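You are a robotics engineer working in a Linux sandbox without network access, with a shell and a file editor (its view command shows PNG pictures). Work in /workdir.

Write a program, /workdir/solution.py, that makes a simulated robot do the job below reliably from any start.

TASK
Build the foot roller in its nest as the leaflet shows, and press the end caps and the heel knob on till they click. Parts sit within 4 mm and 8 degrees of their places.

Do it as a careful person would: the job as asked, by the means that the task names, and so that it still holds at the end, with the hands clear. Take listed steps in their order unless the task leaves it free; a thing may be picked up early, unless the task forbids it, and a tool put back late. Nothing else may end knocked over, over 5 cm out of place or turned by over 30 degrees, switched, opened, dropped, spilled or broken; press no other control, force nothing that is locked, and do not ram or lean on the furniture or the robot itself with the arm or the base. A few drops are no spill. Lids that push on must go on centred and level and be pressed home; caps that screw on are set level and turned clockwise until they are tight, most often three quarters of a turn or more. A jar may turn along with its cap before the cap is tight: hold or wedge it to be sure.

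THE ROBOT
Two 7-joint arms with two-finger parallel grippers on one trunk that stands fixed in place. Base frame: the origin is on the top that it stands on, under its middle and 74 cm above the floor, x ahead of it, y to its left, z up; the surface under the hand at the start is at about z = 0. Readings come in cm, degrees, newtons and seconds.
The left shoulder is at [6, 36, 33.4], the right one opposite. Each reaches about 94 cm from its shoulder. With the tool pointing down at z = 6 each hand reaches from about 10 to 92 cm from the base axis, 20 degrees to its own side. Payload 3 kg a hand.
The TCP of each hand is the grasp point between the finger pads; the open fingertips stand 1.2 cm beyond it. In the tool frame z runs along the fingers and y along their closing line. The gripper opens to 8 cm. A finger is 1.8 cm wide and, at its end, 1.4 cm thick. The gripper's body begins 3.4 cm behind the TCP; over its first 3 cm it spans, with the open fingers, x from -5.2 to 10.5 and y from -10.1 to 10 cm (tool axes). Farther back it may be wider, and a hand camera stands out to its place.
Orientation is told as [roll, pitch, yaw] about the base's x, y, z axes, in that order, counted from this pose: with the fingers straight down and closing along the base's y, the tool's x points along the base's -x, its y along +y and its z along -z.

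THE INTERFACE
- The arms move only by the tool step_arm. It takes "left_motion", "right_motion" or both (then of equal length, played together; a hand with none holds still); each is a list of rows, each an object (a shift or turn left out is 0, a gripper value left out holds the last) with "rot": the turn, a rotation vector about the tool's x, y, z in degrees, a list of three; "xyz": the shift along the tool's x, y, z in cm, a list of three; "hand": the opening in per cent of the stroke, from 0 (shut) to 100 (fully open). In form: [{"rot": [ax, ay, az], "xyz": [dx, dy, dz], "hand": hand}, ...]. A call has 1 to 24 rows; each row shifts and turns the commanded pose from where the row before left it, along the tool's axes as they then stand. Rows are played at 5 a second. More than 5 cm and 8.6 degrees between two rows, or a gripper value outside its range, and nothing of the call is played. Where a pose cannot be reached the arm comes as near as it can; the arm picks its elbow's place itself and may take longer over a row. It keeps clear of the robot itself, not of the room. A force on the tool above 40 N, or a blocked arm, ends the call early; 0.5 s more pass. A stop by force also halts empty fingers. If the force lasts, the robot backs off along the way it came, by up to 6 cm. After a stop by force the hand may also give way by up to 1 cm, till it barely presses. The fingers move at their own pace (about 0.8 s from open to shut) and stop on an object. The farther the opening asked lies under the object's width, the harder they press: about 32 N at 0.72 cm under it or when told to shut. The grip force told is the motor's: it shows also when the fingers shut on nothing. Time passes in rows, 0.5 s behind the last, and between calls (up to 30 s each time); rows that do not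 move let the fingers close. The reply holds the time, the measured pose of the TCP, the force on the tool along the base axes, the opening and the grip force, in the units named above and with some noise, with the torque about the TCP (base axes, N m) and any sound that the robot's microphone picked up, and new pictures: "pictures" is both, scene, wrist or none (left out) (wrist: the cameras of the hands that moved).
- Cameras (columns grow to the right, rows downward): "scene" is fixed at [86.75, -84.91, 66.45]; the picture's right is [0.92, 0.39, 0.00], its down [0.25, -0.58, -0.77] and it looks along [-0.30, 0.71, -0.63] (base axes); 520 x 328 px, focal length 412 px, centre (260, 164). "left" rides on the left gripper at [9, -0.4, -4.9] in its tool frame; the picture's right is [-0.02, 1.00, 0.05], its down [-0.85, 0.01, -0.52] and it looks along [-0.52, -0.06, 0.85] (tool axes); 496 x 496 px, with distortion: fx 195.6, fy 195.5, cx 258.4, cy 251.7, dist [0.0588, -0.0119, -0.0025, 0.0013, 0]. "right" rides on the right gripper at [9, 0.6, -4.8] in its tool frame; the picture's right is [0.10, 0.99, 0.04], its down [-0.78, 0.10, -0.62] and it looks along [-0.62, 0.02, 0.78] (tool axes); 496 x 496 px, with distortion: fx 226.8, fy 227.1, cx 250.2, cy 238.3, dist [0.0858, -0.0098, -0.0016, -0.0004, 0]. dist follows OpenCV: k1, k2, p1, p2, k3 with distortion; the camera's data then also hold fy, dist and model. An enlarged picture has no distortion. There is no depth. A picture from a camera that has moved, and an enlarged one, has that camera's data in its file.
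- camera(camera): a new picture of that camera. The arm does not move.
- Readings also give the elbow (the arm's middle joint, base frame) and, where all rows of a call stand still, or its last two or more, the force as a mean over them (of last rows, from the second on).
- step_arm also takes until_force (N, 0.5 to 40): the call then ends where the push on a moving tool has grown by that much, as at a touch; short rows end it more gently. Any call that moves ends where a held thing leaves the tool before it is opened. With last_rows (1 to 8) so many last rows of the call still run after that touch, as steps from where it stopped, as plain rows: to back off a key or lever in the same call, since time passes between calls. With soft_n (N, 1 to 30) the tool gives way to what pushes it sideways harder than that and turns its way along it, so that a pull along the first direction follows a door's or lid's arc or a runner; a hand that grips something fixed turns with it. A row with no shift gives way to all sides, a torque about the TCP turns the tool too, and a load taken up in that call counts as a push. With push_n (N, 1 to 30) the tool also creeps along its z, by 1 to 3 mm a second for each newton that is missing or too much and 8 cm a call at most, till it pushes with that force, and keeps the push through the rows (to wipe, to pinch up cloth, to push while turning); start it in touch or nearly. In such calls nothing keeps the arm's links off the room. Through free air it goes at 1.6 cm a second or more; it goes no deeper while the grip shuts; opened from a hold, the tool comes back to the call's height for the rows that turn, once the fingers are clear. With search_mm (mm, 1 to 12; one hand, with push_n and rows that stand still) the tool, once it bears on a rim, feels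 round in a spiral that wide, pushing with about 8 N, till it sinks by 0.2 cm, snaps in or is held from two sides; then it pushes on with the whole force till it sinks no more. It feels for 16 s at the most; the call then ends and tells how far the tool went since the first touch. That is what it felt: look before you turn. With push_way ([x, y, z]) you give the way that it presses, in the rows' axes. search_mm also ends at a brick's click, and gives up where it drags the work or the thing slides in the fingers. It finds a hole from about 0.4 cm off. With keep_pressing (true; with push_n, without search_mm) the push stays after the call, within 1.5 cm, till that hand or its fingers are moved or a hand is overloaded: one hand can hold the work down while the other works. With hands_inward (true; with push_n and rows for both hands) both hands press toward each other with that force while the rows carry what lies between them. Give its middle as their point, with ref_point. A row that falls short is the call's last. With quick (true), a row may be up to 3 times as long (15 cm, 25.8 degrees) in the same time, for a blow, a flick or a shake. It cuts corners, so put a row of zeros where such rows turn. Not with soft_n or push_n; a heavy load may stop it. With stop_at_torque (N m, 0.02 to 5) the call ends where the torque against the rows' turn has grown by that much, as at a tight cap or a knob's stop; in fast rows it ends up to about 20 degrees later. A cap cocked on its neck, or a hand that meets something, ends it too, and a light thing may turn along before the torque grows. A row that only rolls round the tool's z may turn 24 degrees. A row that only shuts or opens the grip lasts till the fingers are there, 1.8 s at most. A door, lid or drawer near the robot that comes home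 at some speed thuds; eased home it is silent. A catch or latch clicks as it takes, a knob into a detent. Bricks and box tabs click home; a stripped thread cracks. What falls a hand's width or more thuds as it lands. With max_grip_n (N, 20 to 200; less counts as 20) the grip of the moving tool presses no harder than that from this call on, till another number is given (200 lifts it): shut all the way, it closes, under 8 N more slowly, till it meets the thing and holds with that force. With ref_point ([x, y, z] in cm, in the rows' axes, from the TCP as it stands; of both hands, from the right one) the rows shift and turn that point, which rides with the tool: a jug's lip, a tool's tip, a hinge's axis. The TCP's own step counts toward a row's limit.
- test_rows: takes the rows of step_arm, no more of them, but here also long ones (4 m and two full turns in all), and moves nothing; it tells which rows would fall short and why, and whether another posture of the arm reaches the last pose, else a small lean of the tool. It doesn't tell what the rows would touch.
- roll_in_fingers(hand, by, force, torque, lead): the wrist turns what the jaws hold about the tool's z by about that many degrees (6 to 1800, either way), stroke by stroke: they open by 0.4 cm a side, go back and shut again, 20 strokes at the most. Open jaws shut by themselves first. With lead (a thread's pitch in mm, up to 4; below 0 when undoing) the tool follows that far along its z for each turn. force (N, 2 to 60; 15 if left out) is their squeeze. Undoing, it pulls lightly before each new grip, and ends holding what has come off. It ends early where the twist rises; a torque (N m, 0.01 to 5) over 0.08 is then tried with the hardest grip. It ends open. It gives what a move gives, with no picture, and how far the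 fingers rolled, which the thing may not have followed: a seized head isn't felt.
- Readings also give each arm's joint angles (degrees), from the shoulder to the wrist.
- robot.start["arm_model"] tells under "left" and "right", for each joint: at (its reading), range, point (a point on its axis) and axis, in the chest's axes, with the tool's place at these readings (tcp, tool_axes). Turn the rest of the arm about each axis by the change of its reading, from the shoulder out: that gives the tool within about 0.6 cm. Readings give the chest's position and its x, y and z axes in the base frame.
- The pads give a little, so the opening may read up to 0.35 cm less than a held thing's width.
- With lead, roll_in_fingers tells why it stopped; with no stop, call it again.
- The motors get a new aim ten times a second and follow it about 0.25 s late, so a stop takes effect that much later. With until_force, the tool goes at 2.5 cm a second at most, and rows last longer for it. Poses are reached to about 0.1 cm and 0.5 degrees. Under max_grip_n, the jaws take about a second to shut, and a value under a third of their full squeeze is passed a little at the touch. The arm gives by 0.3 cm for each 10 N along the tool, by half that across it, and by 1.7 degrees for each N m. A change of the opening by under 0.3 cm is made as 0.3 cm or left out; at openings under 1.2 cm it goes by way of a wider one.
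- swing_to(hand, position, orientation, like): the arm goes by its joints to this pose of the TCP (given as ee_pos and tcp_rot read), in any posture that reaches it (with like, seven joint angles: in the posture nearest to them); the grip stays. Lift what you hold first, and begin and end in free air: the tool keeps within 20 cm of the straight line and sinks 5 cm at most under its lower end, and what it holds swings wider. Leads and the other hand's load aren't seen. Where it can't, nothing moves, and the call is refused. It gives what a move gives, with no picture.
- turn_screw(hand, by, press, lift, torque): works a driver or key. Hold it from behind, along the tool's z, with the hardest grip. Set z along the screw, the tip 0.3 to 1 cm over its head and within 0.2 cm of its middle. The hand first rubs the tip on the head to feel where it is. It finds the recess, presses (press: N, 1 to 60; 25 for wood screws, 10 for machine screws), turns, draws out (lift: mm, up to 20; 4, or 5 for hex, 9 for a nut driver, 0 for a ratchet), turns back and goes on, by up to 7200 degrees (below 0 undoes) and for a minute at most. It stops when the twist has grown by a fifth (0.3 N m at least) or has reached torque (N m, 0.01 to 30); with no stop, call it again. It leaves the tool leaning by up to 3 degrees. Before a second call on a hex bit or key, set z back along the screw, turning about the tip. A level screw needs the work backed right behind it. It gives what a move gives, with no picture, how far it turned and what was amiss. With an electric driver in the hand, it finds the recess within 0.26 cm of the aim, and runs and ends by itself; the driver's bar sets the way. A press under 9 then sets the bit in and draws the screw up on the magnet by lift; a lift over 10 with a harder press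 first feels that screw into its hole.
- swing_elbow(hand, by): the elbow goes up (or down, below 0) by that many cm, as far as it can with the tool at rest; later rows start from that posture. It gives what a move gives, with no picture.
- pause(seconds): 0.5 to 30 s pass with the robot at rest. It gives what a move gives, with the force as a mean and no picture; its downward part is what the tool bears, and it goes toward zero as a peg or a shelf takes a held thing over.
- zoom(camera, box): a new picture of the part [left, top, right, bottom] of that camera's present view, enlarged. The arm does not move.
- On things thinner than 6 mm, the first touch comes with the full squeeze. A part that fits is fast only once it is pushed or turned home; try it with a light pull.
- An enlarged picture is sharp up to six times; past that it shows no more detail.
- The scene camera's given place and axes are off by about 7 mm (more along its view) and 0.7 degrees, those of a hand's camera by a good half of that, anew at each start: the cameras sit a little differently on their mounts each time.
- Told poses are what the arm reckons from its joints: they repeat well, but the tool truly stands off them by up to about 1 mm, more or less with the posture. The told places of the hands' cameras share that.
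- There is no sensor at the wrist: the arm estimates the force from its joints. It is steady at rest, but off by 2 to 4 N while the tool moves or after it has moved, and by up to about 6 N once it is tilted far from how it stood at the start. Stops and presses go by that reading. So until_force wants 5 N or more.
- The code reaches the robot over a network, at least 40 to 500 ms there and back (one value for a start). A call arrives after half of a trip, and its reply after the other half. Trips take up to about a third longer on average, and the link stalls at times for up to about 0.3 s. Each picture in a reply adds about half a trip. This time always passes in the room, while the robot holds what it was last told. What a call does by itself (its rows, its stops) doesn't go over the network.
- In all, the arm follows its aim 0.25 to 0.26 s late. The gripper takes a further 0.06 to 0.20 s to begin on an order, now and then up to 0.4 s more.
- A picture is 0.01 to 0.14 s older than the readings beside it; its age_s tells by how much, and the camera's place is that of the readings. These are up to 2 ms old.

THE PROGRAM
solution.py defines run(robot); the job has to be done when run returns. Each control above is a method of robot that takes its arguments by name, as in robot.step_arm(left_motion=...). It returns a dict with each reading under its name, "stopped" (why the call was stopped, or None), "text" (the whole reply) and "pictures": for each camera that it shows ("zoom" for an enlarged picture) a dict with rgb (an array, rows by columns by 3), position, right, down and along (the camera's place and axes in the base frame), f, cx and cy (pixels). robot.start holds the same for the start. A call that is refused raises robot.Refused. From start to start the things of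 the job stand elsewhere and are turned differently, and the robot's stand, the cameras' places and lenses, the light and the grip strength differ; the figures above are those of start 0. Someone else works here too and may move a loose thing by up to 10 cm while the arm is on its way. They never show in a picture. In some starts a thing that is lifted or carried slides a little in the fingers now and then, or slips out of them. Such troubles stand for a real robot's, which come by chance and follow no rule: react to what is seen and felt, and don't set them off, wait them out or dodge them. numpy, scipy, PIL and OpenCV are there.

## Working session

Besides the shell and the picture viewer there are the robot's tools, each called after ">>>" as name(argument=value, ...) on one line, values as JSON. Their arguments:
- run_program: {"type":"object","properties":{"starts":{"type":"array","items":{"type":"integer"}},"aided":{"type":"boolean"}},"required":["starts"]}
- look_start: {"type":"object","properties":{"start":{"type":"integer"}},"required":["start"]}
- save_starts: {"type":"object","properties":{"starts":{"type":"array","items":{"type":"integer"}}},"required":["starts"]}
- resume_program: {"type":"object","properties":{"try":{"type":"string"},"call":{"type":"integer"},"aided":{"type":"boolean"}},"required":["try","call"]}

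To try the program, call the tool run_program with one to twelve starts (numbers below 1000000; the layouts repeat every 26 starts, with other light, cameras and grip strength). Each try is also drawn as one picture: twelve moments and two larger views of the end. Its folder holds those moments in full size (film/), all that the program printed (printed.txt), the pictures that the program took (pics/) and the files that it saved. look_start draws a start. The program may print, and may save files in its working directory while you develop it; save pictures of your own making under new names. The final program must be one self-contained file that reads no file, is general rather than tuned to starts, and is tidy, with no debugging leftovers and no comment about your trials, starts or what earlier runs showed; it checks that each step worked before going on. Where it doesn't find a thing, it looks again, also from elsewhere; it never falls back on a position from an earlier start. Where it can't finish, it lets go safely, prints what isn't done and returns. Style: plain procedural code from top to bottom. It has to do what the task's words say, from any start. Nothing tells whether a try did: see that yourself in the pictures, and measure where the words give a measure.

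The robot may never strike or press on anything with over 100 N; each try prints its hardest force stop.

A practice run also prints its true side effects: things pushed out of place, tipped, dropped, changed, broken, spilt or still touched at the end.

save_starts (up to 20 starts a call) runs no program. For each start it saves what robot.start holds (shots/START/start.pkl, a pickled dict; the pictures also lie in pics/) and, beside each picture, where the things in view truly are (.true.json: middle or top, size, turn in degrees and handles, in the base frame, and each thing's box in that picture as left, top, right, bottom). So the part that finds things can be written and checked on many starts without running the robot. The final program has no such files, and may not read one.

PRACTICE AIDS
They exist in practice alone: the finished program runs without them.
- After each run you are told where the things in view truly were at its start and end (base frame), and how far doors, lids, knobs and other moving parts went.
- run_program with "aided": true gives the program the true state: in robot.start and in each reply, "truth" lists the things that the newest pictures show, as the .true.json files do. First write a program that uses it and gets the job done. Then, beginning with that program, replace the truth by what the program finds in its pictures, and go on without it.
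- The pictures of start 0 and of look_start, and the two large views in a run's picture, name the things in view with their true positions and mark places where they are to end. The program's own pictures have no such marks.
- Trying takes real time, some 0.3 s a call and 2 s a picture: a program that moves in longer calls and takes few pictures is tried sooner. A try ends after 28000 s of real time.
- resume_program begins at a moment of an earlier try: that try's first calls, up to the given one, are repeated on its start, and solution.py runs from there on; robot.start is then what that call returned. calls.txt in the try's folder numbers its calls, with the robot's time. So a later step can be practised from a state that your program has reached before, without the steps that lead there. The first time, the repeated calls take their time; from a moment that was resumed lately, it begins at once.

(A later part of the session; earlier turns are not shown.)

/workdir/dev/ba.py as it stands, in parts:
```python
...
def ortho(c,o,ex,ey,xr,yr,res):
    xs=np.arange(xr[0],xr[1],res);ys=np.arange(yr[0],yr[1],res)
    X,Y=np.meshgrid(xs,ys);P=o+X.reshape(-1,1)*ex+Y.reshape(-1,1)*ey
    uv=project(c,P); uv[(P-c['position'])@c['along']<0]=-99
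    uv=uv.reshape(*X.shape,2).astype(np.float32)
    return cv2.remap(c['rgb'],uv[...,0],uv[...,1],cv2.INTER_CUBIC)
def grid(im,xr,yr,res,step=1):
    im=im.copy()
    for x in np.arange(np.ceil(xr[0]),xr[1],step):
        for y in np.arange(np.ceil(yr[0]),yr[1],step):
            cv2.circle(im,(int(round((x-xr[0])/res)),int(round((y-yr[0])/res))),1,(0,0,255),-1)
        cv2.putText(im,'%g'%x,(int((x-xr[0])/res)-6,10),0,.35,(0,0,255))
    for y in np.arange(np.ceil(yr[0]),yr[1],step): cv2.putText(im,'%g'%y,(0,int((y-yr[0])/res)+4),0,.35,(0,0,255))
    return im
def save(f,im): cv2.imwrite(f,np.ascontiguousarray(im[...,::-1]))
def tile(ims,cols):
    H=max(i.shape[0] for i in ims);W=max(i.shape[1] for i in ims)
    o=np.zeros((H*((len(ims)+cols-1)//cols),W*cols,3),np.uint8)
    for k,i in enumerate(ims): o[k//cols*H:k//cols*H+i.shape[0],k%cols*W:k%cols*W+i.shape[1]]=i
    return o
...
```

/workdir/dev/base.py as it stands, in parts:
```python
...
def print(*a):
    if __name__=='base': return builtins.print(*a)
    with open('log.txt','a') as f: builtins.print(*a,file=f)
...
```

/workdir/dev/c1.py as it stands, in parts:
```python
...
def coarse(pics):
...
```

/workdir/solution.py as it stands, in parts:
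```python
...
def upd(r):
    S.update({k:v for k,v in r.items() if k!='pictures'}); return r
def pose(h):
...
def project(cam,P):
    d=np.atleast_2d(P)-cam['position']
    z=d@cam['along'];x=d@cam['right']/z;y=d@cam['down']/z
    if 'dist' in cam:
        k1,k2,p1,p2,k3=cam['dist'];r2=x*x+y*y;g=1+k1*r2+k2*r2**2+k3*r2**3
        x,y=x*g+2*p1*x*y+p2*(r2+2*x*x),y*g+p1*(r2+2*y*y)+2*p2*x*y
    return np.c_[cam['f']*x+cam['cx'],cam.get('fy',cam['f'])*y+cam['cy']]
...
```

View /workdir/v/a.png

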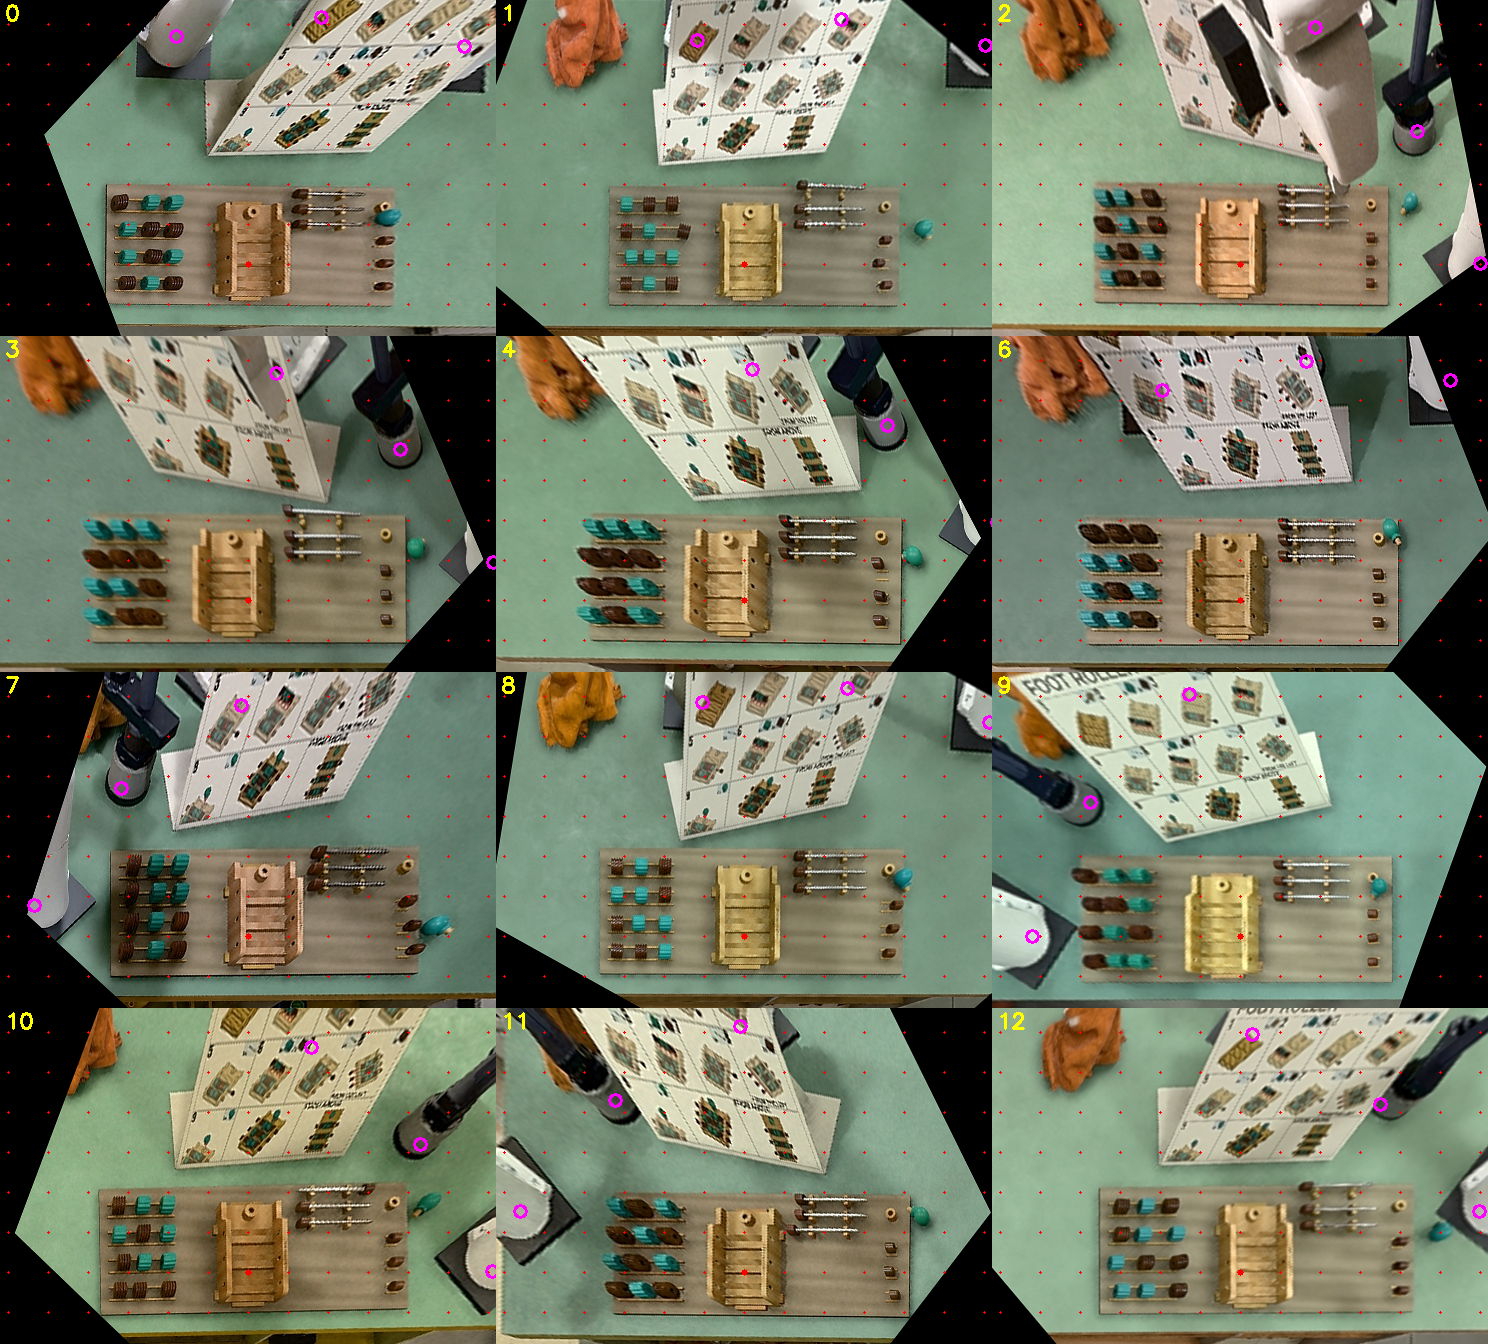

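```bash
cd /workdir && rm -f v/a.png; python3 -c "
import sys; sys.path.insert(0,'dev')
from ba import *
K=pickle.load(open('dev/cal4.pkl','rb'))[0]
print([(i,c['tag'],c['cam'][0],c.get('w')) for i,c in enumerate(K) if c['tag']])
F=[c for c in K if c['tag'].startswith('fing')]
ims=[]
for c in F:
    p,R=c['pose']; ims.append(grid(ortho(c,p+.87*R[:,0],R[:,1],R[:,2],(-6,6),(-2.5,2.5),.02),(-6,6),(-2.5,2.5),.02))
save('v/a.png',tile(ims[:6],2))
"
```

```text
[(30, 'parts', 'l', 8.0), (31, 'parts', 'l', 8.0), (32, 'parts', 'l', 8.0), (33, 'parts', 'l', 8.0), (34, 'parts', 'l', 8.0), (35, 'parts', 'l', 8.0), (36, 'fing', 'l', 8.0), (37, 'fing', 'l', 8.0), (38, 'fing', 'l', 8.0), (39, 'fing', 'l', 4.02), (40, 'fing', 'l', 4.02), (41, 'fing', 'l', 4.02), (42, 'fing', 'l', 0.0), (43, 'fing', 'l', 0.0), (44, 'fing', 'l', 0.0)]
```

View /workdir/v/a.png

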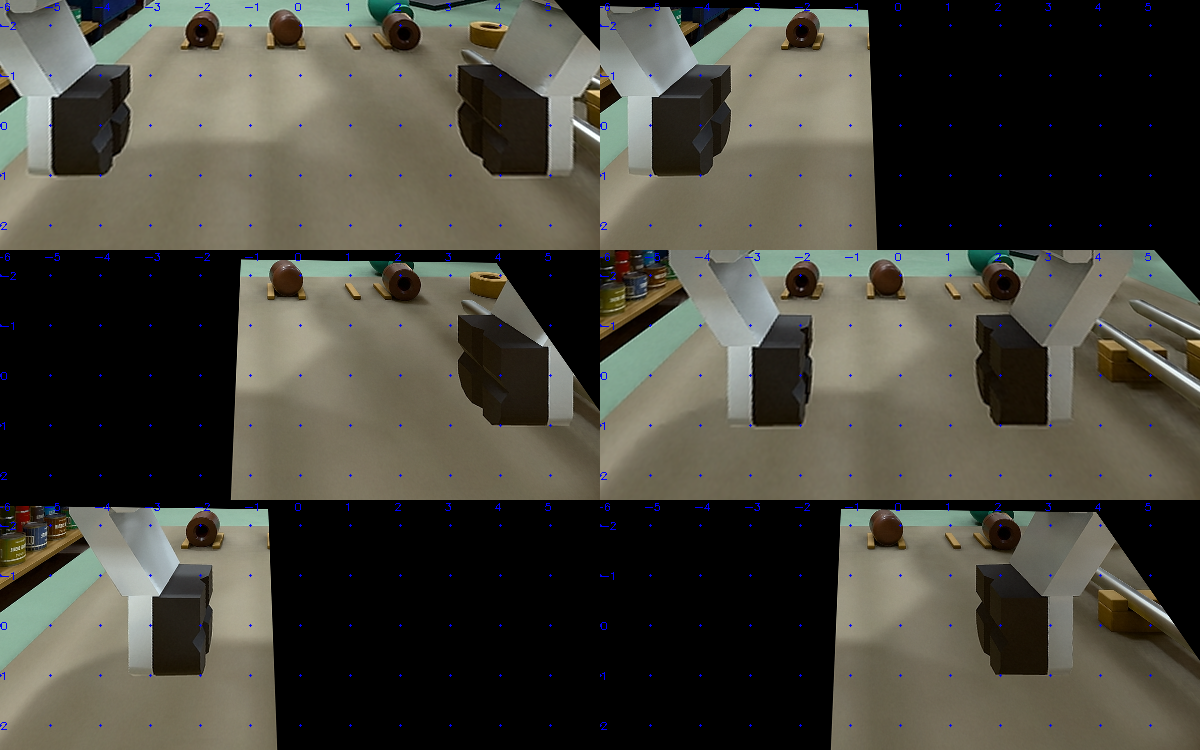

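```bash
mkdir -p /workdir/src && cd /workdir && cat > src/1_core.py <<'EOF'
"""Builds the foot roller: three rows of rollers with their axles, the end caps, the heel knob.

Lengths are in cm and angles in degrees. Work coordinates have their origin on the board under
the middle of the frame's middle row, x away from the knob's socket and y toward the side from
which the axles go in. They are scaled with the kit, so that the rows lie 6 apart.
"""
from itertools import product

import cv2
import numpy as np
from scipy.ndimage import gaussian_filter, gaussian_filter1d
from scipy.optimize import least_squares
from scipy.spatial.transform import Rotation

X, Y, Z = np.eye(3)
HANDS = ("left", "right")
OTHER = {"left": "right", "right": "left"}
SIDE = {"left": 1, "right": -1}

# The kit, in work coordinates.
ROWS = (6.0, 0.0, -6.0)
WALL_IN, WALL_OUT, WALL_TOP, WALL_LOW = 5.958, 7.131, 4.068, 2.314
HOLE_Z, ROLLER_Z, TABLE_Z = 2.95, 2.75, -0.5
ROLLER_LENGTH, AXLE_TIP = 2.895, 16.8
SOCKET = np.array([-11.817, 0.0, 2.325])
FRAME_BOXES = np.array(
    [((-14.21, -6, 0), (9.07, 6, 1.017)), ((-13.2, -1.4, 0), (-10.4, 1.4, SOCKET[2]))]
    + [((x0, y, 0), (9.08, y + WALL_OUT - WALL_IN, top)) for y in (-WALL_OUT, WALL_IN)
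       for x0, top in ((-14.27, WALL_LOW), (-8.95, 3.3), (-8.33, WALL_TOP))]
    + [((x + dx, -6, 0), (x + dx + 0.12, 6, 1.923)) for x in ROWS for dx in (-1.71, 1.59)])
BOARD_BOXES = np.array(
    [((-19.8, -37, -1), (11.1, 38.8, 0)), ((-15.5, -8.3, 0), (10.2, 8.3, 0.7)),
     ((-15.1, 34.2, 0), (-12.9, 36.4, 1.3))]
    + [((x - 1.4, 33.8, 0), (x + 1.4, 36.8, 0.3)) for x in (6.3, 0.4, -5.5)]
    + [((x - 1.1, y - 0.5, 0), (x + 1.1, y + 0.5, 1.6))
       for x in (-9.3, -13.2, -17.1) for y in (15.5, 24.2)])
LEAFLET_WIDTH, LEAFLET_SLANT, LEAFLET_LEAN = 41.0, 30.0, 31.0

# Each part is turned about its axis: convex pieces, given as (place along the axis, radius).
# A part's centre is where it is gripped. The axis points to the tip, the bore or the peg.
BALL = [(-1.75 * np.cos(t), 1.75 * np.sin(t)) for t in np.linspace(0.1, 3.04, 16)]
SHAPES = {
    "brown": [[(-1.447, 1.55), (-1.3, 1.7), (1.3, 1.7), (1.447, 1.55)]],
    "teal": [[(-1.447, 1.66), (1.447, 1.66)]],
    "axle": [[(-1.03, 0.6), (-0.9, 0.88), (-0.6, 1.05), (1.02, 1.05)],
             [(1.02, 0.36), (AXLE_TIP - 0.7, 0.36), (AXLE_TIP, 0.12)]],
    "cap": [[(-1.05, 0.6), (-0.92, 0.88), (-0.62, 1.05), (1.05, 1.05)]],
    "knob": [BALL, [(1.6, 0.7), (2.0, 1.05), (2.45, 1.15)], [(2.45, 0.55), (3.4, 0.55), (3.55, 0.42)]],
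}

NOW = {}    # the latest readings
ARM = {}    # each arm's joints
EYE = {}    # each hand camera's mount and its correction
WORK = {}   # where the frame and the leaflet stand
HELD = {}   # what each hand holds, in tool coordinates
PARTS = []  # the parts seen so far, in base coordinates


# ---------------------------------------------------------------- geometry

def norm(v):
    return np.linalg.norm(v, axis=-1)


def unit(v):
    return v / (norm(v)[..., None] + 1e-12)


def turn(axis, degrees=1.0):
    return Rotation.from_rotvec(np.radians(degrees) * np.asarray(axis)).as_matrix()


def angle(a, b):
    return np.degrees(np.arccos(np.clip(unit(a) @ unit(b), -1, 1)))


def basis(axis, up):
    """Axes with x along axis and z as near to up as can be."""
    across = unit(np.cross(up + [1e-6, 2e-6, 0], axis))
    return np.c_[axis, across, np.cross(axis, across)]


def to_base(point):
    return WORK["origin"] + WORK["scale"] * np.asarray(point, float) @ WORK["axes"].T


def to_work(point):
    return (point - WORK["origin"]) @ WORK["axes"] / WORK["scale"]


def heading_of(way):
    x, y, _ = way @ WORK["axes"]
    return np.degrees(np.arctan2(y, x))


def tool_axes(heading, lean=0.0, roll=0.0):
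    """Fingers down with the camera toward heading; a lean over 0 lowers the camera."""
    return WORK["axes"] @ turn(Z, heading) @ turn(X, roll) @ turn(Y, lean) @ np.diag([1.0, -1, -1])


def note(reply):
    NOW.update(reply)
    return reply


def pose(hand):
    tilt = Rotation.from_euler("xyz", NOW[hand + "_tcp_rot"], degrees=True).as_matrix()
    return np.array(NOW[hand + "_ee_pos"], float), tilt @ np.diag([-1.0, 1, -1])


def joints(hand):
    return np.array(NOW[hand + "_joint angles"], float)


def opening(hand):
    return NOW[hand + "_grip_width"]


def force(hand):
    return np.array(NOW[hand + "_wrist_force"], float)


def carried(part, place, axes):
    """A part given in tool coordinates, in base coordinates."""
    return dict(part, centre=place + axes @ part["centre"], axis=axes @ part["axis"])


def in_tool(part, place, axes):
    return dict(part, centre=(part["centre"] - place) @ axes, axis=part["axis"] @ axes)


def pieces(kind):
    return [WORK["scale"] * np.array(piece) for piece in SHAPES[kind]]


def width_of(kind):
    return 2 * pieces(kind)[0][:, 1].max()


# ---------------------------------------------------------------- the arms

def load_arms(start):
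    for hand in HANDS:
        arm = {key: np.array(value, float) for key, value in start["arm_model"][hand].items()}
        arm["point"] += start["chest position"]
        arm["tcp"] += start["chest position"]
        arm["axis"] = unit(arm["axis"])
        arm["tool_axes"] = Rotation.from_matrix(arm["tool_axes"].T).as_matrix()
        ARM[hand] = arm


def forward(hand, q):
    """The tool's place and axes, and each joint's point and axis, at joint angles q."""
    arm = ARM[hand]
    turns = Rotation.from_rotvec(np.radians(q - arm["at"])[:, None] * arm["axis"]).as_matrix()
    total, shift, points, ways = np.eye(3), np.zeros(3), [], []
    for point, way, step in zip(arm["point"], arm["axis"], turns):
        points.append(total @ point + shift)
        ways.append(total @ way)
        total = total @ step
        shift = points[-1] - total @ point
    return total @ arm["tcp"] + shift, total @ arm["tool_axes"], np.array(points), np.array(ways)


def solve(hand, place, axes, q):
    """Joint angles near q for a pose, well inside their ranges and with the elbow up, or None."""
    low = ARM[hand]["range"][:, 0] + [10, 8, 10, 32, 10, 6, 12]
    high = ARM[hand]["range"][:, 1] - [10, 8, 10, 5, 10, 6, 12]
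    upright = np.array([0, 0, 1e-5, 0, 1e-6, 0, 0])
    q = np.array(q, float)
    for _ in range(60):
        at, stand, points, ways = forward(hand, q)
        error = np.r_[place - at, 20 * Rotation.from_matrix(axes @ stand.T).as_rotvec()]
        jacobian = np.radians(np.c_[np.cross(ways, at - points), 20 * ways])
        over = np.clip(q, low, high) - q
        limit = 0.01 * (over != 0)
        damping = np.diag(limit + upright + 2e-5 + 1e-4 * min(error @ error, 30))
        step = np.linalg.solve(jacobian @ jacobian.T + damping,
                               jacobian @ error + limit * over - upright * q)
        q += step * 20 / max(20, abs(step).max())
        if abs(step).max() < 0.1:
            break
    return q if norm(error) + 0.05 * abs(over).max() < 0.15 else None


def postures(hand, place, axes):
    """The postures that reach a pose, the most upright one first."""
    out = place - 21 * axes[:, 2] - ARM[hand]["point"][0]
    if norm(out) > 81:
        return []
    azimuth = np.degrees(np.arctan2(out[1], out[0]))
    yaw = np.degrees(np.arctan2(-axes[0, 1], axes[1, 1]))
    wrist = (SIDE[hand] * (yaw - azimuth) + 225) % 360 - 225
    found = [solve(hand, place, axes, [-SIDE[hand] * azimuth, 30, 0, 110, 0, 40, last])
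             for last in (wrist, wrist - 360, wrist + 360) if -245 < last < 155]
    return sorted((q for q in found if q is not None and abs(q[2]) < 70), key=lambda q: abs(q[2]))


# ---------------------------------------------------------------- keeping clear

def hand_balls(hand, place, axes, width, load=None):
    """Balls (x, y, z, radius) that stand for a gripper and its load."""
    half = width / 2
    balls = [(x, side * (half + y), z, 0.25) for x in (-0.65, 0.65) for side in (-1, 1)
             for y, z in ((0.25, 0.95), (1.15, 0.9), (1.2, -0.4))]
    balls += [(0, side * (half + 1.4), -2.2, 1.1) for side in (-1, 1)]
    balls += [(0, y, z, radius) for y in np.linspace(-8.2, 8.2, 9) for z, radius in ((-5.5, 2.6), (-8.5, 3))]
    balls += [(x, y, -3.9, 0.7) for x in (-1.5, 1.5) for y in (-9.8, 9.8)]
    balls += [(-4.5, y, z, 1.1) for y in (-1, 1) for z in (-4.6, -7.2)]
    balls += [(0, 0, -13.5, 5), (0, 0, -18, 5.2), (0, 0, -24, 5.2), (6, 0, -8.5, 1.8)]
    balls += [(*(EYE[hand]["place"] - 1.6 * EYE[hand]["axes"][:, 2]), 2.8)]
    if load:
        for piece in pieces(load["kind"]):
            radius, first, last = piece[:, 1].max(), piece[0, 0], piece[-1, 0]
            along = np.linspace(first, last, 10) if last - first > 5 else [(first + last) / 2]
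            balls += [(*(load["centre"] + t * load["axis"]), 1.2 * radius) for t in along]
    balls = np.array(balls)
    return np.c_[place + balls[:, :3] @ axes.T, balls[:, 3]]


def arm_balls(hand, q):
    """Balls for the elbow, the forearm and the wrist."""
    _, _, points, ways = forward(hand, q)
    elbow, wrist, left = points[3], points[5], ways[5]
    back = ways[4] * np.sign(ways[4] @ (elbow - wrist))
    return np.array([(*elbow, 10), (*wrist, 5.8), (*(wrist + 8 * left), 5.6),
                     (*(wrist + 10 * back + 7 * left), 5), (*(wrist + 20 * back + left), 6.5),
                     (*(wrist + 29 * back), 7), (*(wrist + points[6]) / 2, 5.2)])


def body_balls(hand, q):
    place, axes = forward(hand, q)[:2]
    return np.r_[hand_balls(hand, place, axes, opening(hand), HELD.get(hand)), arm_balls(hand, q)]


def box_gap(excess):
    return norm(np.maximum(excess, 0)) + np.minimum(excess.max(-1), 0)


def ball_gap(balls, others):
    return (norm(balls[:, None, :3] - others[:, :3]) - balls[:, None, 3] - others[:, 3]).min()


def clearance(balls, skip=None):
    """The least gap between balls and the table, the kit, the leaflet and the robot's feet."""
    points, scale = balls[:, :3], WORK["scale"]
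    local = to_work(points)
    boxes = np.r_[FRAME_BOXES, BOARD_BOXES]
    excess = np.maximum(boxes[:, 0] - local[:, None], local[:, None] - boxes[:, 1])
    gaps = [scale * (local[:, 2] - TABLE_Z), scale * box_gap(excess).min(1)]
    front, along, up = ((points - WORK["leaflet"][0]) @ WORK["leaflet"][1]).T
    cos, sin = np.cos(np.radians(LEAFLET_LEAN)), np.sin(np.radians(LEAFLET_LEAN))
    gaps.append(np.max([front * cos + up * sin, abs(along) - LEAFLET_WIDTH / 2 - 1,
                        up - LEAFLET_SLANT * cos, -front - 20], 0) - 0.4 - 0.04 * up.clip(0, 26))
    for part in PARTS:
        if part is not skip:
            along = (points - part["centre"]) @ part["axis"]
            out = norm(points - part["centre"] - along[:, None] * part["axis"])
            for piece in pieces(part["kind"]):
                beyond = np.maximum(piece[0, 0] - along, along - piece[-1, 0])
                gaps.append(box_gap(np.c_[beyond, out - piece[:, 1].max()]))
    feet = [(0, 0, z, 7) for z in range(0, 70, 6)]
    feet += [(*ARM[hand]["point"][0, :2], z, radius) for hand in HANDS
             for z, radius in ((0, 10), (7, 8), (14, 7), (21, 7.5), (33, 11))]
    return min((np.min(gaps, 0) - balls[:, 3]).min(), ball_gap(balls, np.array(feet)))


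def reach(hand, poses, width, skip=None, margin=0.1, beside=None):
    """Joint angles at the first pose, from which the arm passes through all poses, or None."""
    grippers = [hand_balls(hand, place, axes, width) for place, axes in poses]

    def free(balls):
        return clearance(balls, skip) > margin and (beside is None or ball_gap(balls, beside) > 2)

    if not free(np.vstack(grippers)):
        return None
    for first in postures(hand, *poses[0]):
        path = [first]
        for place, axes in poses[1:]:
            q = solve(hand, place, axes, path[-1])
            if q is None or abs(q - path[-1]).max() > 60:
                break
            path.append(q)
        if len(path) == len(poses) and free(np.vstack([arm_balls(hand, q) for q in path])):
            return first
    return None


# ---------------------------------------------------------------- moving

def rows_to(hand, place, axes, step):
    start, stand = pose(hand)
    twist = Rotation.from_matrix(stand.T @ axes).as_rotvec(degrees=True)
    count = int(min(max(norm(place - start) / step, norm(twist) / 6), 23)) + 1
    return [{"xyz": ((place - start) @ stand @ turn(twist, i / count) / count).tolist(),
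             "rot": (twist / count).tolist()} for i in range(count)]


def glide(robot, hand, place, axes=None, step=2.0, **options):
    """A short straight move; tells whether the tool got there."""
    axes = pose(hand)[1] if axes is None else axes
    reply = note(robot.step_arm(**{hand + "_motion": rows_to(hand, place, axes, step)}, **options))
    return not reply["stopped"] and norm(pose(hand)[0] - place) < 0.4


def set_jaws(robot, hand, width):
    note(robot.step_arm(**{hand + "_motion": [{"hand": float(np.clip(width / 0.08, 0, 100))}]}))


def route(hand, goal):
    """Postures to swing through, from the present one to the goal, that keep clear of everything."""
    start, other = joints(hand), body_balls(OTHER[hand], joints(OTHER[hand]))
    here, there = forward(hand, start)[0], forward(hand, goal)[0]

    def gap(qs):
        balls = np.vstack([body_balls(hand, q) for q in qs])
        return min(clearance(balls), ball_gap(balls, other) - 1.5)

    need = min(1.5, gap([start, goal]) - 0.2)
    ahead, aside = WORK["axes"][:, 0], SIDE[hand] * WORK["axes"][:, 1]
    detours = sorted((up * Z + out * ahead + back * aside
                      for up, out, back in product((0, 5, 12, 24), (0, 9, 20), (0, 14, -10))), key=norm)
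    best = (-np.inf, [goal])
    for detour, stops in [(0, ())] + list(product(detours, ((0.5,), (0.2, 0.5, 0.8), (0, 0.33, 0.67, 1)))):
        path = [start]
        for t in stops:
            q = start + t * (goal - start)
            place, axes = forward(hand, q)[:2]
            place[2] = here[2] + t * (there[2] - here[2])
            path.append(solve(hand, place + detour, axes, q))
        path = [q for q in path if q is not None] + [goal]
        least = gap([q for a, b in zip(path, path[1:])
                     for q in np.linspace(a, b, 4 + int(abs(b - a).max() / 6))])
        if least > best[0]:
            best = (least, path[1:])
        if least >= need:
            break
    return best[1] if best[0] >= min(need, 0.3) else None


def travel(robot, hand, goal, alone=True):
    """Swings an arm to a posture, by default with the other arm out of the way."""
    if alone:
        park(robot, OTHER[hand])
    if abs(joints(hand) - goal).max() < 0.5:
        return True
    path = route(hand, goal)
    for q in path or ():
        place, axes = forward(hand, q)[:2]
        told = Rotation.from_matrix(axes @ np.diag([-1.0, 1, -1])).as_euler("xyz", degrees=True)
        try:
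            reply = note(robot.swing_to(hand=hand, position=place.tolist(),
                                        orientation=told.tolist(), like=q.tolist()))
        except robot.Refused:
            return False
        if reply["stopped"] or norm(pose(hand)[0] - place) > 1:
            return False
    return path is not None


def park(robot, hand):
    out = to_base([10, 45 * SIDE[hand], 0]) - ARM[hand]["point"][0]
    q = np.array([-SIDE[hand] * np.degrees(np.arctan2(out[1], out[0])) - 50, -28, 0, 150, 0, 58, -45])
    if norm(forward(hand, q)[0] - pose(hand)[0]) > 3:
        travel(robot, hand, q, alone=False)


EOF
cat > src/2_see.py <<'EOF'
# ---------------------------------------------------------------- pictures

def as_view(picture, camera):
    """A picture with its camera's axes, and the hands as they stood, since they hide things."""
    axes = Rotation.from_matrix(np.c_[picture["right"], picture["down"], picture["along"]]).as_matrix()
    view = dict(picture, camera=camera, told=(np.array(picture["position"], float), axes),
                hands={hand: (*pose(hand), opening(hand)) for hand in HANDS})
    return corrected(view, EYE[camera]["error"] if camera in EYE else np.zeros(6))


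def corrected(view, error):
    place, axes = view["told"]
    return dict(view, place=place + axes @ error[:3], axes=axes @ turn(error[3:]))


def load_eyes(start):
    for hand in HANDS:
        view, (place, axes) = as_view(start["pictures"][hand], hand), pose(hand)
        EYE[hand] = dict(view, place=(view["place"] - place) @ axes, axes=axes.T @ view["axes"],
                         error=np.zeros(6))


def project(view, points):
    x, y, z = np.moveaxis((points - view["place"]) @ view["axes"], -1, 0)
    z = np.maximum(z, 0.4 * np.hypot(x, y) + 1e-6)
    x, y = x / z, y / z
    if view.get("dist") is not None:
        k1, k2, p1, p2, k3 = view["dist"]
        r = x * x + y * y
        gain = 1 + r * (k1 + r * (k2 + r * k3))
        x, y = (x * gain + 2 * p1 * x * y + p2 * (r + 2 * x * x),
                y * gain + 2 * p2 * x * y + p1 * (r + 2 * y * y))
    return np.stack([view["f"] * x + view["cx"], view.get("fy", view["f"]) * y + view["cy"]], -1)


def sample(image, pixels):
    grid = pixels.reshape(len(pixels), -1, 2).astype(np.float32)
    values = cv2.remap(image, grid, None, cv2.INTER_LINEAR, borderMode=cv2.BORDER_REPLICATE)
    return values.reshape(pixels.shape[:-1] + image.shape[2:]).astype(float)


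def unhidden(points, eye, boxes):
    """Which points the eye sees past all boxes."""
    ray = eye - points + 1e-9
    clear = np.ones(points.shape[:-1], bool)
    for low, high in boxes:
        a, b = (low + 0.02 - points) / ray, (high - 0.02 - points) / ray
        enter, leave = np.minimum(a, b).max(-1), np.maximum(a, b).min(-1)
        clear &= (enter > leave) | (leave < 0) | (enter > 1)
    return clear


def past_hands(points, eye, hands, camera):
    clear = np.ones(points.shape[:-1], bool)
    for hand, (place, axes, width) in hands.items():
        boxes = [((-2.1, -10.3, -11), (2.1, 10.3, -3.2))]
        for inner, outer, tip in ((-0.05, 1.55, 1.2), (0.6, 2.8, -0.6)):
            boxes += [((-0.97, width / 2 + inner, -4), (0.97, width / 2 + outer, tip)),
                      ((-0.97, -width / 2 - outer, -4), (0.97, -width / 2 - inner, tip))]
        if hand != camera:
            boxes += [((-5.3, -2.2, -10), (11.6, 2.2, -3.8)), ((-5, -5, -30), (5, 5, -10))]
        clear &= unhidden((points - place) @ axes, (eye - place) @ axes, np.array(boxes))
    return clear


def in_sight(view, points):
    pixels = project(view, points)
    inside = ((pixels > 2) & (pixels < np.array(view["rgb"].shape[1::-1]) - 3)).all(-1)
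    return inside & past_hands(points, view["place"], view["hands"], view["camera"])


def snap(robot, hand, target=None, radius=0.0):
    """A picture from a hand's camera: all that it sees, or enlarged round a ball."""
    eye, (place, axes) = EYE[hand], pose(hand)
    size = len(eye["rgb"])
    middle, half = np.full(2, size / 2), size / 2
    if target is not None:
        point = (target - place) @ axes - eye["axes"] @ eye["error"][:3]
        rim = project(eye, point + radius * np.r_[eye["axes"].T, -eye["axes"].T])
        half = np.clip(0.58 * np.ptp(rim, axis=0).max(), size / 11, size / 2)
        middle = np.clip(project(eye, point), half, size - half)
    box = [int(round(v)) for v in (*(middle - half), *(middle + half))]
    return as_view(robot.zoom(camera=hand, box=box)["pictures"]["zoom"], hand)


def lookout(hand, target, headings, leans, distances, beside=None):
    """A posture from which the hand's camera has the target ahead of its fingers, or None."""
    for distance, heading, lean in product(distances, headings, leans):
        axes = tool_axes(heading, *lean)
        eye = target - distance * axes @ [-0.45, 0, 0.89]
        if beside is not None:
            other = OTHER[hand]
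            near = target + np.r_[np.eye(3), -np.eye(3)] * 0.3
            if not past_hands(near, eye, {other: (*pose(other), opening(other))}, hand).all():
                continue
        q = reach(hand, [(eye - axes @ EYE[hand]["place"], axes)], 8, margin=2, beside=beside)
        if q is not None:
            return q
    return None


def plan_view(view, origin, axes, xs, ys):
    """The picture laid on a plane, as logarithms of its colours, and where it shows the plane."""
    points = origin + xs[:, None, None] * axes[:, 0] + ys[:, None] * axes[:, 1]
    return np.log(sample(view["rgb"], project(view, points)) + 6), in_sight(view, points)


# ---------------------------------------------------------------- finding the frame and the leaflet

def best_fit(views, origin, yaws, cell, spread, rate):
    """Tries places within spread of origin, and yaws; rate judges them by the tints of rectangles."""
    count, margin = int(spread / cell), int(45 / cell)
    grid = cell * np.arange(-count - margin, count + margin + 1)
    tints = 0
    for view in views:
        colour, seen = plan_view(view, origin, np.eye(3), grid, grid)
        red, green, blue = np.moveaxis(colour, -1, 0)
        tints += np.dstack([(green - red).clip(-0.05, 0.25), (red - blue).clip(0.2, 1), seen]) * seen[..., None]
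    found = []
    for yaw in yaws:
        spin = cv2.getRotationMatrix2D((count + margin,) * 2, -float(yaw), 1)
        sums = cv2.integral(cv2.warpAffine(tints, spin, tints.shape[:2]))

        def corner(x, y):
            i, j = margin + int(x / cell), margin + int(y / cell)
            return sums[i:i + 2 * count, j:j + 2 * count]

        def mean(tint, *rectangles):
            total = sum(corner(x0, y0) + corner(x1, y1) - corner(x0, y1) - corner(x1, y0)
                        for x0, x1, y0, y1 in rectangles)
            return total[..., ("green", "warm").index(tint)] / (total[..., 2] + 20)

        score = rate(mean)
        i, j = np.unravel_index(score.argmax(), score.shape)
        shift = cell * np.array([i - count - 0.5, j - count - 0.5, 0])
        found.append((score[i, j], origin + turn(Z, yaw) @ shift, turn(Z, yaw)))
    return max(found, key=lambda fit: fit[0])


def find_board(views):
    """The board on the green table, with the warm wood of the frame in its middle."""
    def rate(mean):
        outside = mean("green", (-23, -20, -37, 39), (11, 14, -37, 39), (-20, 11, -40, -37), (-20, 11, 39, 42))
        inside = mean("green", (-20, -17, -37, 39), (8, 11, -37, 39), (-17, 8, -37, -34), (-17, 8, 36, 39))
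        bare = np.maximum(mean("warm", (-14, 9, -16, -10)), mean("warm", (-7, 9, 10, 30)))
        return np.maximum(outside - inside, 0) * (mean("warm", (-14, 9, -7, 7)) - bare)

    _, origin, axes = best_fit(views, np.array([55.0, -5, 0.5]), range(-90, 90, 2), 1.0, 30, rate)
    WORK.update(origin=origin, axes=axes, scale=1.0)


def find_leaflet(views):
    """The leaflet's foot: a pale strip on the green table behind the board."""
    def rate(mean):
        around = mean("green", (0, 2.5, -20, 20), (-2.5, 0, -25, -21), (-2.5, 0, 21, 25))
        return around - mean("green", (-2.5, 0, -20.5, 20.5))

    yaws = np.arange(-24, 25) - heading_of(X)
    WORK["leaflet"] = best_fit(views, to_base([-35, 4, TABLE_Z]), yaws, 0.5, 13, rate)[1:]


EOF
cat > src/dbg.py <<'EOF'

import pickle, builtins, time
SHOTS=[]
def log(*a):
    with open('log.txt','a') as f: builtins.print('%6.1f'%NOW.get('t',0),*[np.round(x,2) if isinstance(x,(np.ndarray,float)) else x for x in a],file=f)
def keep(view,tag,**kw):
    SHOTS.append(dict(view,tag=tag,rgb=cv2.imencode('.png',view['rgb'])[1],**kw)); return view
def dump(robot):
    pickle.dump(dict(shots=SHOTS,truth=robot.start.get('truth'),WORK=WORK,EYE=EYE,ARM=ARM,PARTS=PARTS),open('shots.pkl','wb'))
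EOF
cat > src/e7.py <<'EOF'
def run(robot):
    note(robot.start); load_arms(robot.start); load_eyes(robot.start)
    views=[keep(as_view(p,c),'start') for c,p in robot.start['pictures'].items()]
    find_board(views); find_leaflet(views)
    log('board',WORK['origin'],-heading_of(X),'leaflet',to_work(WORK['leaflet'][0]),heading_of(WORK['leaflet'][1][:,0]))
    def go(hand,q,tag):
        if q is None: log(hand,tag,'no lookout'); return False
        t=time.process_time(); ok=travel(robot,hand,q)
        log(hand,tag,ok,q.round(),'dq',float(abs(joints(hand)-q).max()),'err',pose(hand)[0]-forward(hand,q)[0],'cpu',time.process_time()-t,NOW['stopped'])
        return ok
    leans=[(-25,0),(0,25),(15,0),(0,-25),(0,0),(-20,30),(-20,-30),(25,25),(25,-25)]
    for hand in HANDS:
        for i,heading in enumerate(np.arange(6)*60+30):
            if go(hand,lookout(hand,to_base([-2.5,0,2]),[heading],leans[i%4:]+leans[:i%4],[21]),'frame'):
                keep(snap(robot,hand,to_base([-2.5,0,2]),14),'frame')
        if hand=='left':
            for tag,p,d in (('axles',[-10,20,1],24),('caps',[-4,38,1],27),('caps2',[0,35,1],17)):
                for hs in ([90,60,120,30],[-90,-60,-120,-30]):
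                    if go(hand,lookout(hand,to_base(p),hs,([(0,0)] if tag=='caps2' else [])+leans,[d]),tag):
                        keep(snap(robot,hand),tag)
                        if tag=='caps2':
                            for x in (6.3,.4,-5.5): keep(snap(robot,hand,to_base([x,35.3,1]),4),'cap')
        else:
            for hs in ([90,60,120,30],[-90,-60,-120,-30]):
                if go(hand,lookout(hand,to_base([-4,-26,1]),hs,leans,[24]),'rollers'): keep(snap(robot,hand),'rollers')
            T=[t for t in robot.start['truth'] if t['name'].endswith(' roller')]
            for t in T[::3]:
                c=np.array(t['centre'])
                if go(hand,lookout(hand,c,[-90,90],[(0,0)]+leans,[15]),'roller'): keep(snap(robot,hand,c,4),'roller',true=t)
        p,R=pose(hand); keep(snap(robot,hand,p+R[:,0],6.3),'fingers')
        for d in ([0,0,3],[0,0,0],[0,0,0],[.1,0,0],[.1,.1,0],[.1,.1,.1],[0,0,0]):
            glide(robot,hand,p+d,R); log('glide',d,pose(hand)[0]-p-d,Rotation.from_matrix(R.T@pose(hand)[1]).as_rotvec(degrees=True))
    park(robot,'right')
    log(robot.test_rows(right_motion=[{'xyz':[0,0,-200]}]))
    keep(as_view(robot.camera(camera='scene')['pictures']['scene'],'scene'),'scene')
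    dump(robot)
EOF
cat src/1_core.py src/2_see.py src/dbg.py src/e7.py > solution.py
cat > lib.py <<'EOF'
import glob,pickle,time,sys
for f in sorted(glob.glob('/workdir/src/[0-9]_*.py')): exec(compile(open(f).read(),f,'exec'))
np.set_printoptions(precision=2,suppress=True,linewidth=200)
def save(f,im): cv2.imwrite(f,np.ascontiguousarray(im[...,::-1]))
def tile(ims,cols):
    H=max(i.shape[0] for i in ims);W=max(i.shape[1] for i in ims)
    o=np.zeros((H*((len(ims)+cols-1)//cols),W*cols,3),np.uint8)
    for k,i in enumerate(ims): o[k//cols*H:k//cols*H+i.shape[0],k%cols*W:k%cols*W+i.shape[1]]=i if i.ndim==3 else i[...,None]
    return o
def load(run):
    D=pickle.load(open(f'/workdir/runs/{run}/shots.pkl','rb'))
    for s in D['shots']: s['rgb']=cv2.imdecode(s['rgb'],1)
    for k in ('WORK','EYE','ARM'): globals()[k].clear(); globals()[k].update(D[k])
    PARTS.clear()
    return D
EOF
cat > t.py <<'EOF'
exec(open('lib.py').read())
C=pickle.load(open('dev/coarse.pkl','rb'))
for n in C:
    st=pickle.load(open(f'shots/{n}/start.pkl','rb'));EYE.clear()
    note(st);load_arms(st);load_eyes(st);t=time.time()
    views=[as_view(p,c) for c,p in st['pictures'].items()]
    find_board(views); find_leaflet(views);t1=time.time()
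    leans=[(-25,0),(0,25),(15,0),(0,-25),(0,0),(-20,30),(-20,-30),(25,25),(25,-25)]
    s=''
    for hand in HANDS:
        for i,heading in enumerate(np.arange(6)*60+30):
            q=lookout(hand,to_base([-2.5,0,2]),[heading],leans[i%4:]+leans[:i%4],[21]); s+='-' if q is None else '+'
        s+=' '
    print(n,WORK['origin']-C[n][0],round(-heading_of(X)-C[n][1]),to_work(WORK['leaflet'][0]),round(heading_of(WORK['leaflet'][1][:,0])),s,round(t1-t,1),round(time.time()-t1,1))
EOF
python3 t.py
```

```text
0 [0.  0.  0.5] 0 [-27.4   12.38  -0.5 ] 1 ++++++ ++++++  0.4 0.0
1 [0.32 0.8  0.5 ] -2 [-25.74  -1.46  -0.5 ] 5 ++++++ ++++++  0.4 0.0
2 [ 1.85 -1.19  0.5 ] -2 [-29.19   8.05  -0.5 ] -13 ++++++ ++++++  0.5 0.0
3 [0.  0.  0.5] 0 [-27.67   0.93  -0.5 ] -10 ++++++ ++++++  0.4 0.0
4 [ 0.53 -0.85  0.5 ] 0 [-25.67  10.42  -0.5 ] 4 ++++++ ++++++  0.5 0.0
5 [ 0.51 -0.13  0.5 ] -2 [-27.79   8.02  -0.5 ] -6 ++++++ ++++++  0.5 0.0
6 [0.  0.  0.5] 0 [-28.37   7.48  -0.5 ] 2 ++++++ ++++++  0.5 0.1
7 [1.41 0.02 0.5 ] 0 [-29.27   1.71  -0.5 ] 10 ++++++ ++++++  0.5 0.0
8 [-0.07  1.    0.5 ] 0 [-26.94   3.55  -0.5 ] 13 ++++++ ++++++  0.5 0.0
9 [ 0.13 -0.23  0.5 ] 2 [-28.52   6.02  -0.5 ] 11 ++++++ ++++++  0.5 0.0
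10 [0.  0.  0.5] 0 [-26.22   3.86  -0.5 ] 4 ++++++ ++++++  0.4 0.1
11 [0.  0.  0.5] 0 [-28.2   -1.65  -0.5 ] -11 ++++++ ++++++  0.5 0.1
12 [0.  0.  0.5] 0 [-26.09  -0.44  -0.5 ] 2 ++++++ ++++++  0.5 0.0
26 [0.  0.  0.5] 0 [-28.66  12.09  -0.5 ] 3 ++++++ ++++++  0.5 0.0
27 [ 0.36 -0.2   0.5 ] -2 [-26.64  -1.41  -0.5 ] 6 ++++++ ++++++  0.4 0.0
28 [0.  0.  0.5] 0 [-27.99   8.8   -0.5 ] -13 ++++++ ++++++  0.4 0.0
31 [-0.07  1.    0.5 ] 0 [-28.39   7.08  -0.5 ] -6 ++++++ ++++++  0.4 0.0
52 [-0.03  1.    0.5 ] 0 [-27.99  11.    -0.5 ] 2 ++++++ ++++++  0.5 0.0
53 [0.  0.  0.5] 0 [-26.04  -1.94  -0.5 ] 2 ++++++ ++++++  0.5 0.0
57 [-0.07  1.    0.5 ] 0 [-27.23   7.2   -0.5 ] -8 ++++++ ++++++  0.5 0.0
```

>>> run_program(starts=[80,87], aided=true)

```text
start 80: the program crashed; ended at 123 s after 74 calls; force stops 0; side effects: none; picture: runs/013_start80/film.png
truly, at the start (base frame, cm): ribbed brown roller middle [78.9, -8.0, 2.4], turned 55.0 degrees; fluted teal roller middle [79.8, -16.3, 2.4], turned -125.0 degrees; fluted teal roller middle [71.5, -18.5, 2.4], turned -125.0 degrees; ribbed brown roller middle [74.3, -4.8, 2.4], turned 55.0 degrees; roller axle middle [33.8, 5.4, 1.9], turned -125.0 degrees; fluted teal roller middle [82.3, -10.3, 2.4], turned 51.0 degrees; ribbed brown roller middle [75.1, -13.3, 2.4], turned 55.0 degrees; ribbed brown roller middle [65.7, -14.5, 2.4], turned 52.0 degrees; fluted teal roller middle [70.6, -10.1, 2.4], turned 55.0 degrees; roller axle middle [31.7, 2.4, 1.9], turned -125.0 degrees; ribbed brown roller middle [76.1, -21.7, 2.4], turned -125.0 degrees; fluted teal roller middle [72.3, -27.0, 2.4], turned -125.0 degrees; fluted teal roller middle [68.6, -24.5, 2.4], turned 51.0 degrees; ribbed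 brown roller middle [63.1, -20.7, 2.4], turned 55.0 degrees; roller axle middle [29.6, -0.7, 1.9], turned -125.0 degrees; axle end cap middle [31.0, 25.7, 1.7], turned 55.0 degrees
truly, at the end (base frame, cm): ribbed brown roller middle [78.9, -8.0, 2.4], turned 55.0 degrees; fluted teal roller middle [79.8, -16.3, 2.4], turned -125.0 degrees; fluted teal roller middle [71.5, -18.5, 2.4], turned -125.0 degrees; ribbed brown roller middle [74.3, -4.8, 2.4], turned 55.0 degrees; roller axle middle [33.8, 5.4, 1.9], turned -125.0 degrees; fluted teal roller middle [82.3, -10.3, 2.4], turned 51.0 degrees; ribbed brown roller middle [75.1, -13.3, 2.4], turned 55.0 degrees; ribbed brown roller middle [65.7, -14.5, 2.4], turned 52.0 degrees; fluted teal roller middle [70.6, -10.1, 2.4], turned 55.0 degrees; roller axle middle [31.7, 2.4, 1.9], turned -125.0 degrees; ribbed brown roller middle [76.1, -21.7, 2.4], turned -125.0 degrees; fluted teal roller middle [72.3, -27.0, 2.4], turned -125.0 degrees; fluted teal roller middle [68.6, -24.5, 2.4], turned 51.0 degrees; ribbed brown roller middle [63.1, -20.7, 2.4], turned 55.0 degrees; roller axle middle [29.6, -0.7, 1.9], turned -125.0 degrees; axle end cap middle [31.0, 25.7, 1.7], turned 55.0 degrees
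Traceback (most recent call last):
  File "solution.py", line 571, in run
    log(robot.test_rows(right_motion=[{'xyz':[0,0,-200]}]))
        ~~~~~~~~~~~~~~~^^^^^^^^^^^^^^^^^^^^^^^^^^^^^^^^^^^
Refused: -200 is not a number from -150 to 150

start 87: the program crashed; ended at 108 s after 74 calls; force stops 0; side effects: none; picture: runs/013_start87/film.png
truly, at the start (base frame, cm): ribbed brown roller middle [26.9, -29.8, 2.1], turned -56.0 degrees; fluted teal roller middle [35.9, -24.1, 2.1], turned 120.0 degrees; fluted teal roller middle [28.4, -12.5, 2.1], turned 123.0 degrees; ribbed brown roller middle [32.1, -18.2, 2.1], turned -57.0 degrees; roller axle middle [62.0, 11.8, 1.6], turned 123.0 degrees; fluted teal roller middle [24.6, -6.6, 2.1], turned -57.0 degrees; ribbed brown roller middle [13.5, -13.8, 2.1], turned -63.0 degrees; ribbed brown roller middle [23.4, -15.7, 2.1], turned 118.0 degrees; fluted teal roller middle [31.7, -26.7, 2.1], turned -57.0 degrees; roller axle middle [59.9, 15.2, 1.6], turned 123.0 degrees; ribbed brown roller middle [19.2, -18.4, 2.1], turned 115.0 degrees; fluted teal roller middle [27.1, -21.5, 2.1], turned -60.0 degrees; fluted teal roller middle [19.6, -9.9, 2.1], turned 128.0 degrees; ribbed brown roller middle [22.1, -24.6, 2.1], turned -57.0 degrees; roller axle middle [57.7, 18.5, 1.6], turned 123.0 degrees; axle end cap middle [83.1, 6.5, 1.4], turned -57.0 degrees
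truly, at the end (base frame, cm): ribbed brown roller middle [26.9, -29.8, 2.1], turned -56.0 degrees; fluted teal roller middle [35.9, -24.1, 2.1], turned 120.0 degrees; fluted teal roller middle [28.4, -12.5, 2.1], turned 123.0 degrees; ribbed brown roller middle [32.1, -18.2, 2.1], turned -57.0 degrees; roller axle middle [62.0, 11.8, 1.6], turned 123.0 degrees; fluted teal roller middle [24.6, -6.6, 2.1], turned -57.0 degrees; ribbed brown roller middle [13.5, -13.8, 2.1], turned -63.0 degrees; ribbed brown roller middle [23.4, -15.7, 2.1], turned 118.0 degrees; fluted teal roller middle [31.7, -26.7, 2.1], turned -57.0 degrees; roller axle middle [59.9, 15.2, 1.6], turned 123.0 degrees; ribbed brown roller middle [19.2, -18.4, 2.1], turned 115.0 degrees; fluted teal roller middle [27.1, -21.5, 2.1], turned -60.0 degrees; fluted teal roller middle [19.6, -9.9, 2.1], turned 128.0 degrees; ribbed brown roller middle [22.1, -24.6, 2.1], turned -57.0 degrees; roller axle middle [57.7, 18.5, 1.6], turned 123.0 degrees; axle end cap middle [83.1, 6.5, 1.4], turned -57.0 degrees
Traceback (most recent call last):
  File "solution.py", line 571, in run
    log(robot.test_rows(right_motion=[{'xyz':[0,0,-200]}]))
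        ~~~~~~~~~~~~~~~^^^^^^^^^^^^^^^^^^^^^^^^^^^^^^^^^^^
Refused: -200 is not a number from -150 to 150
```

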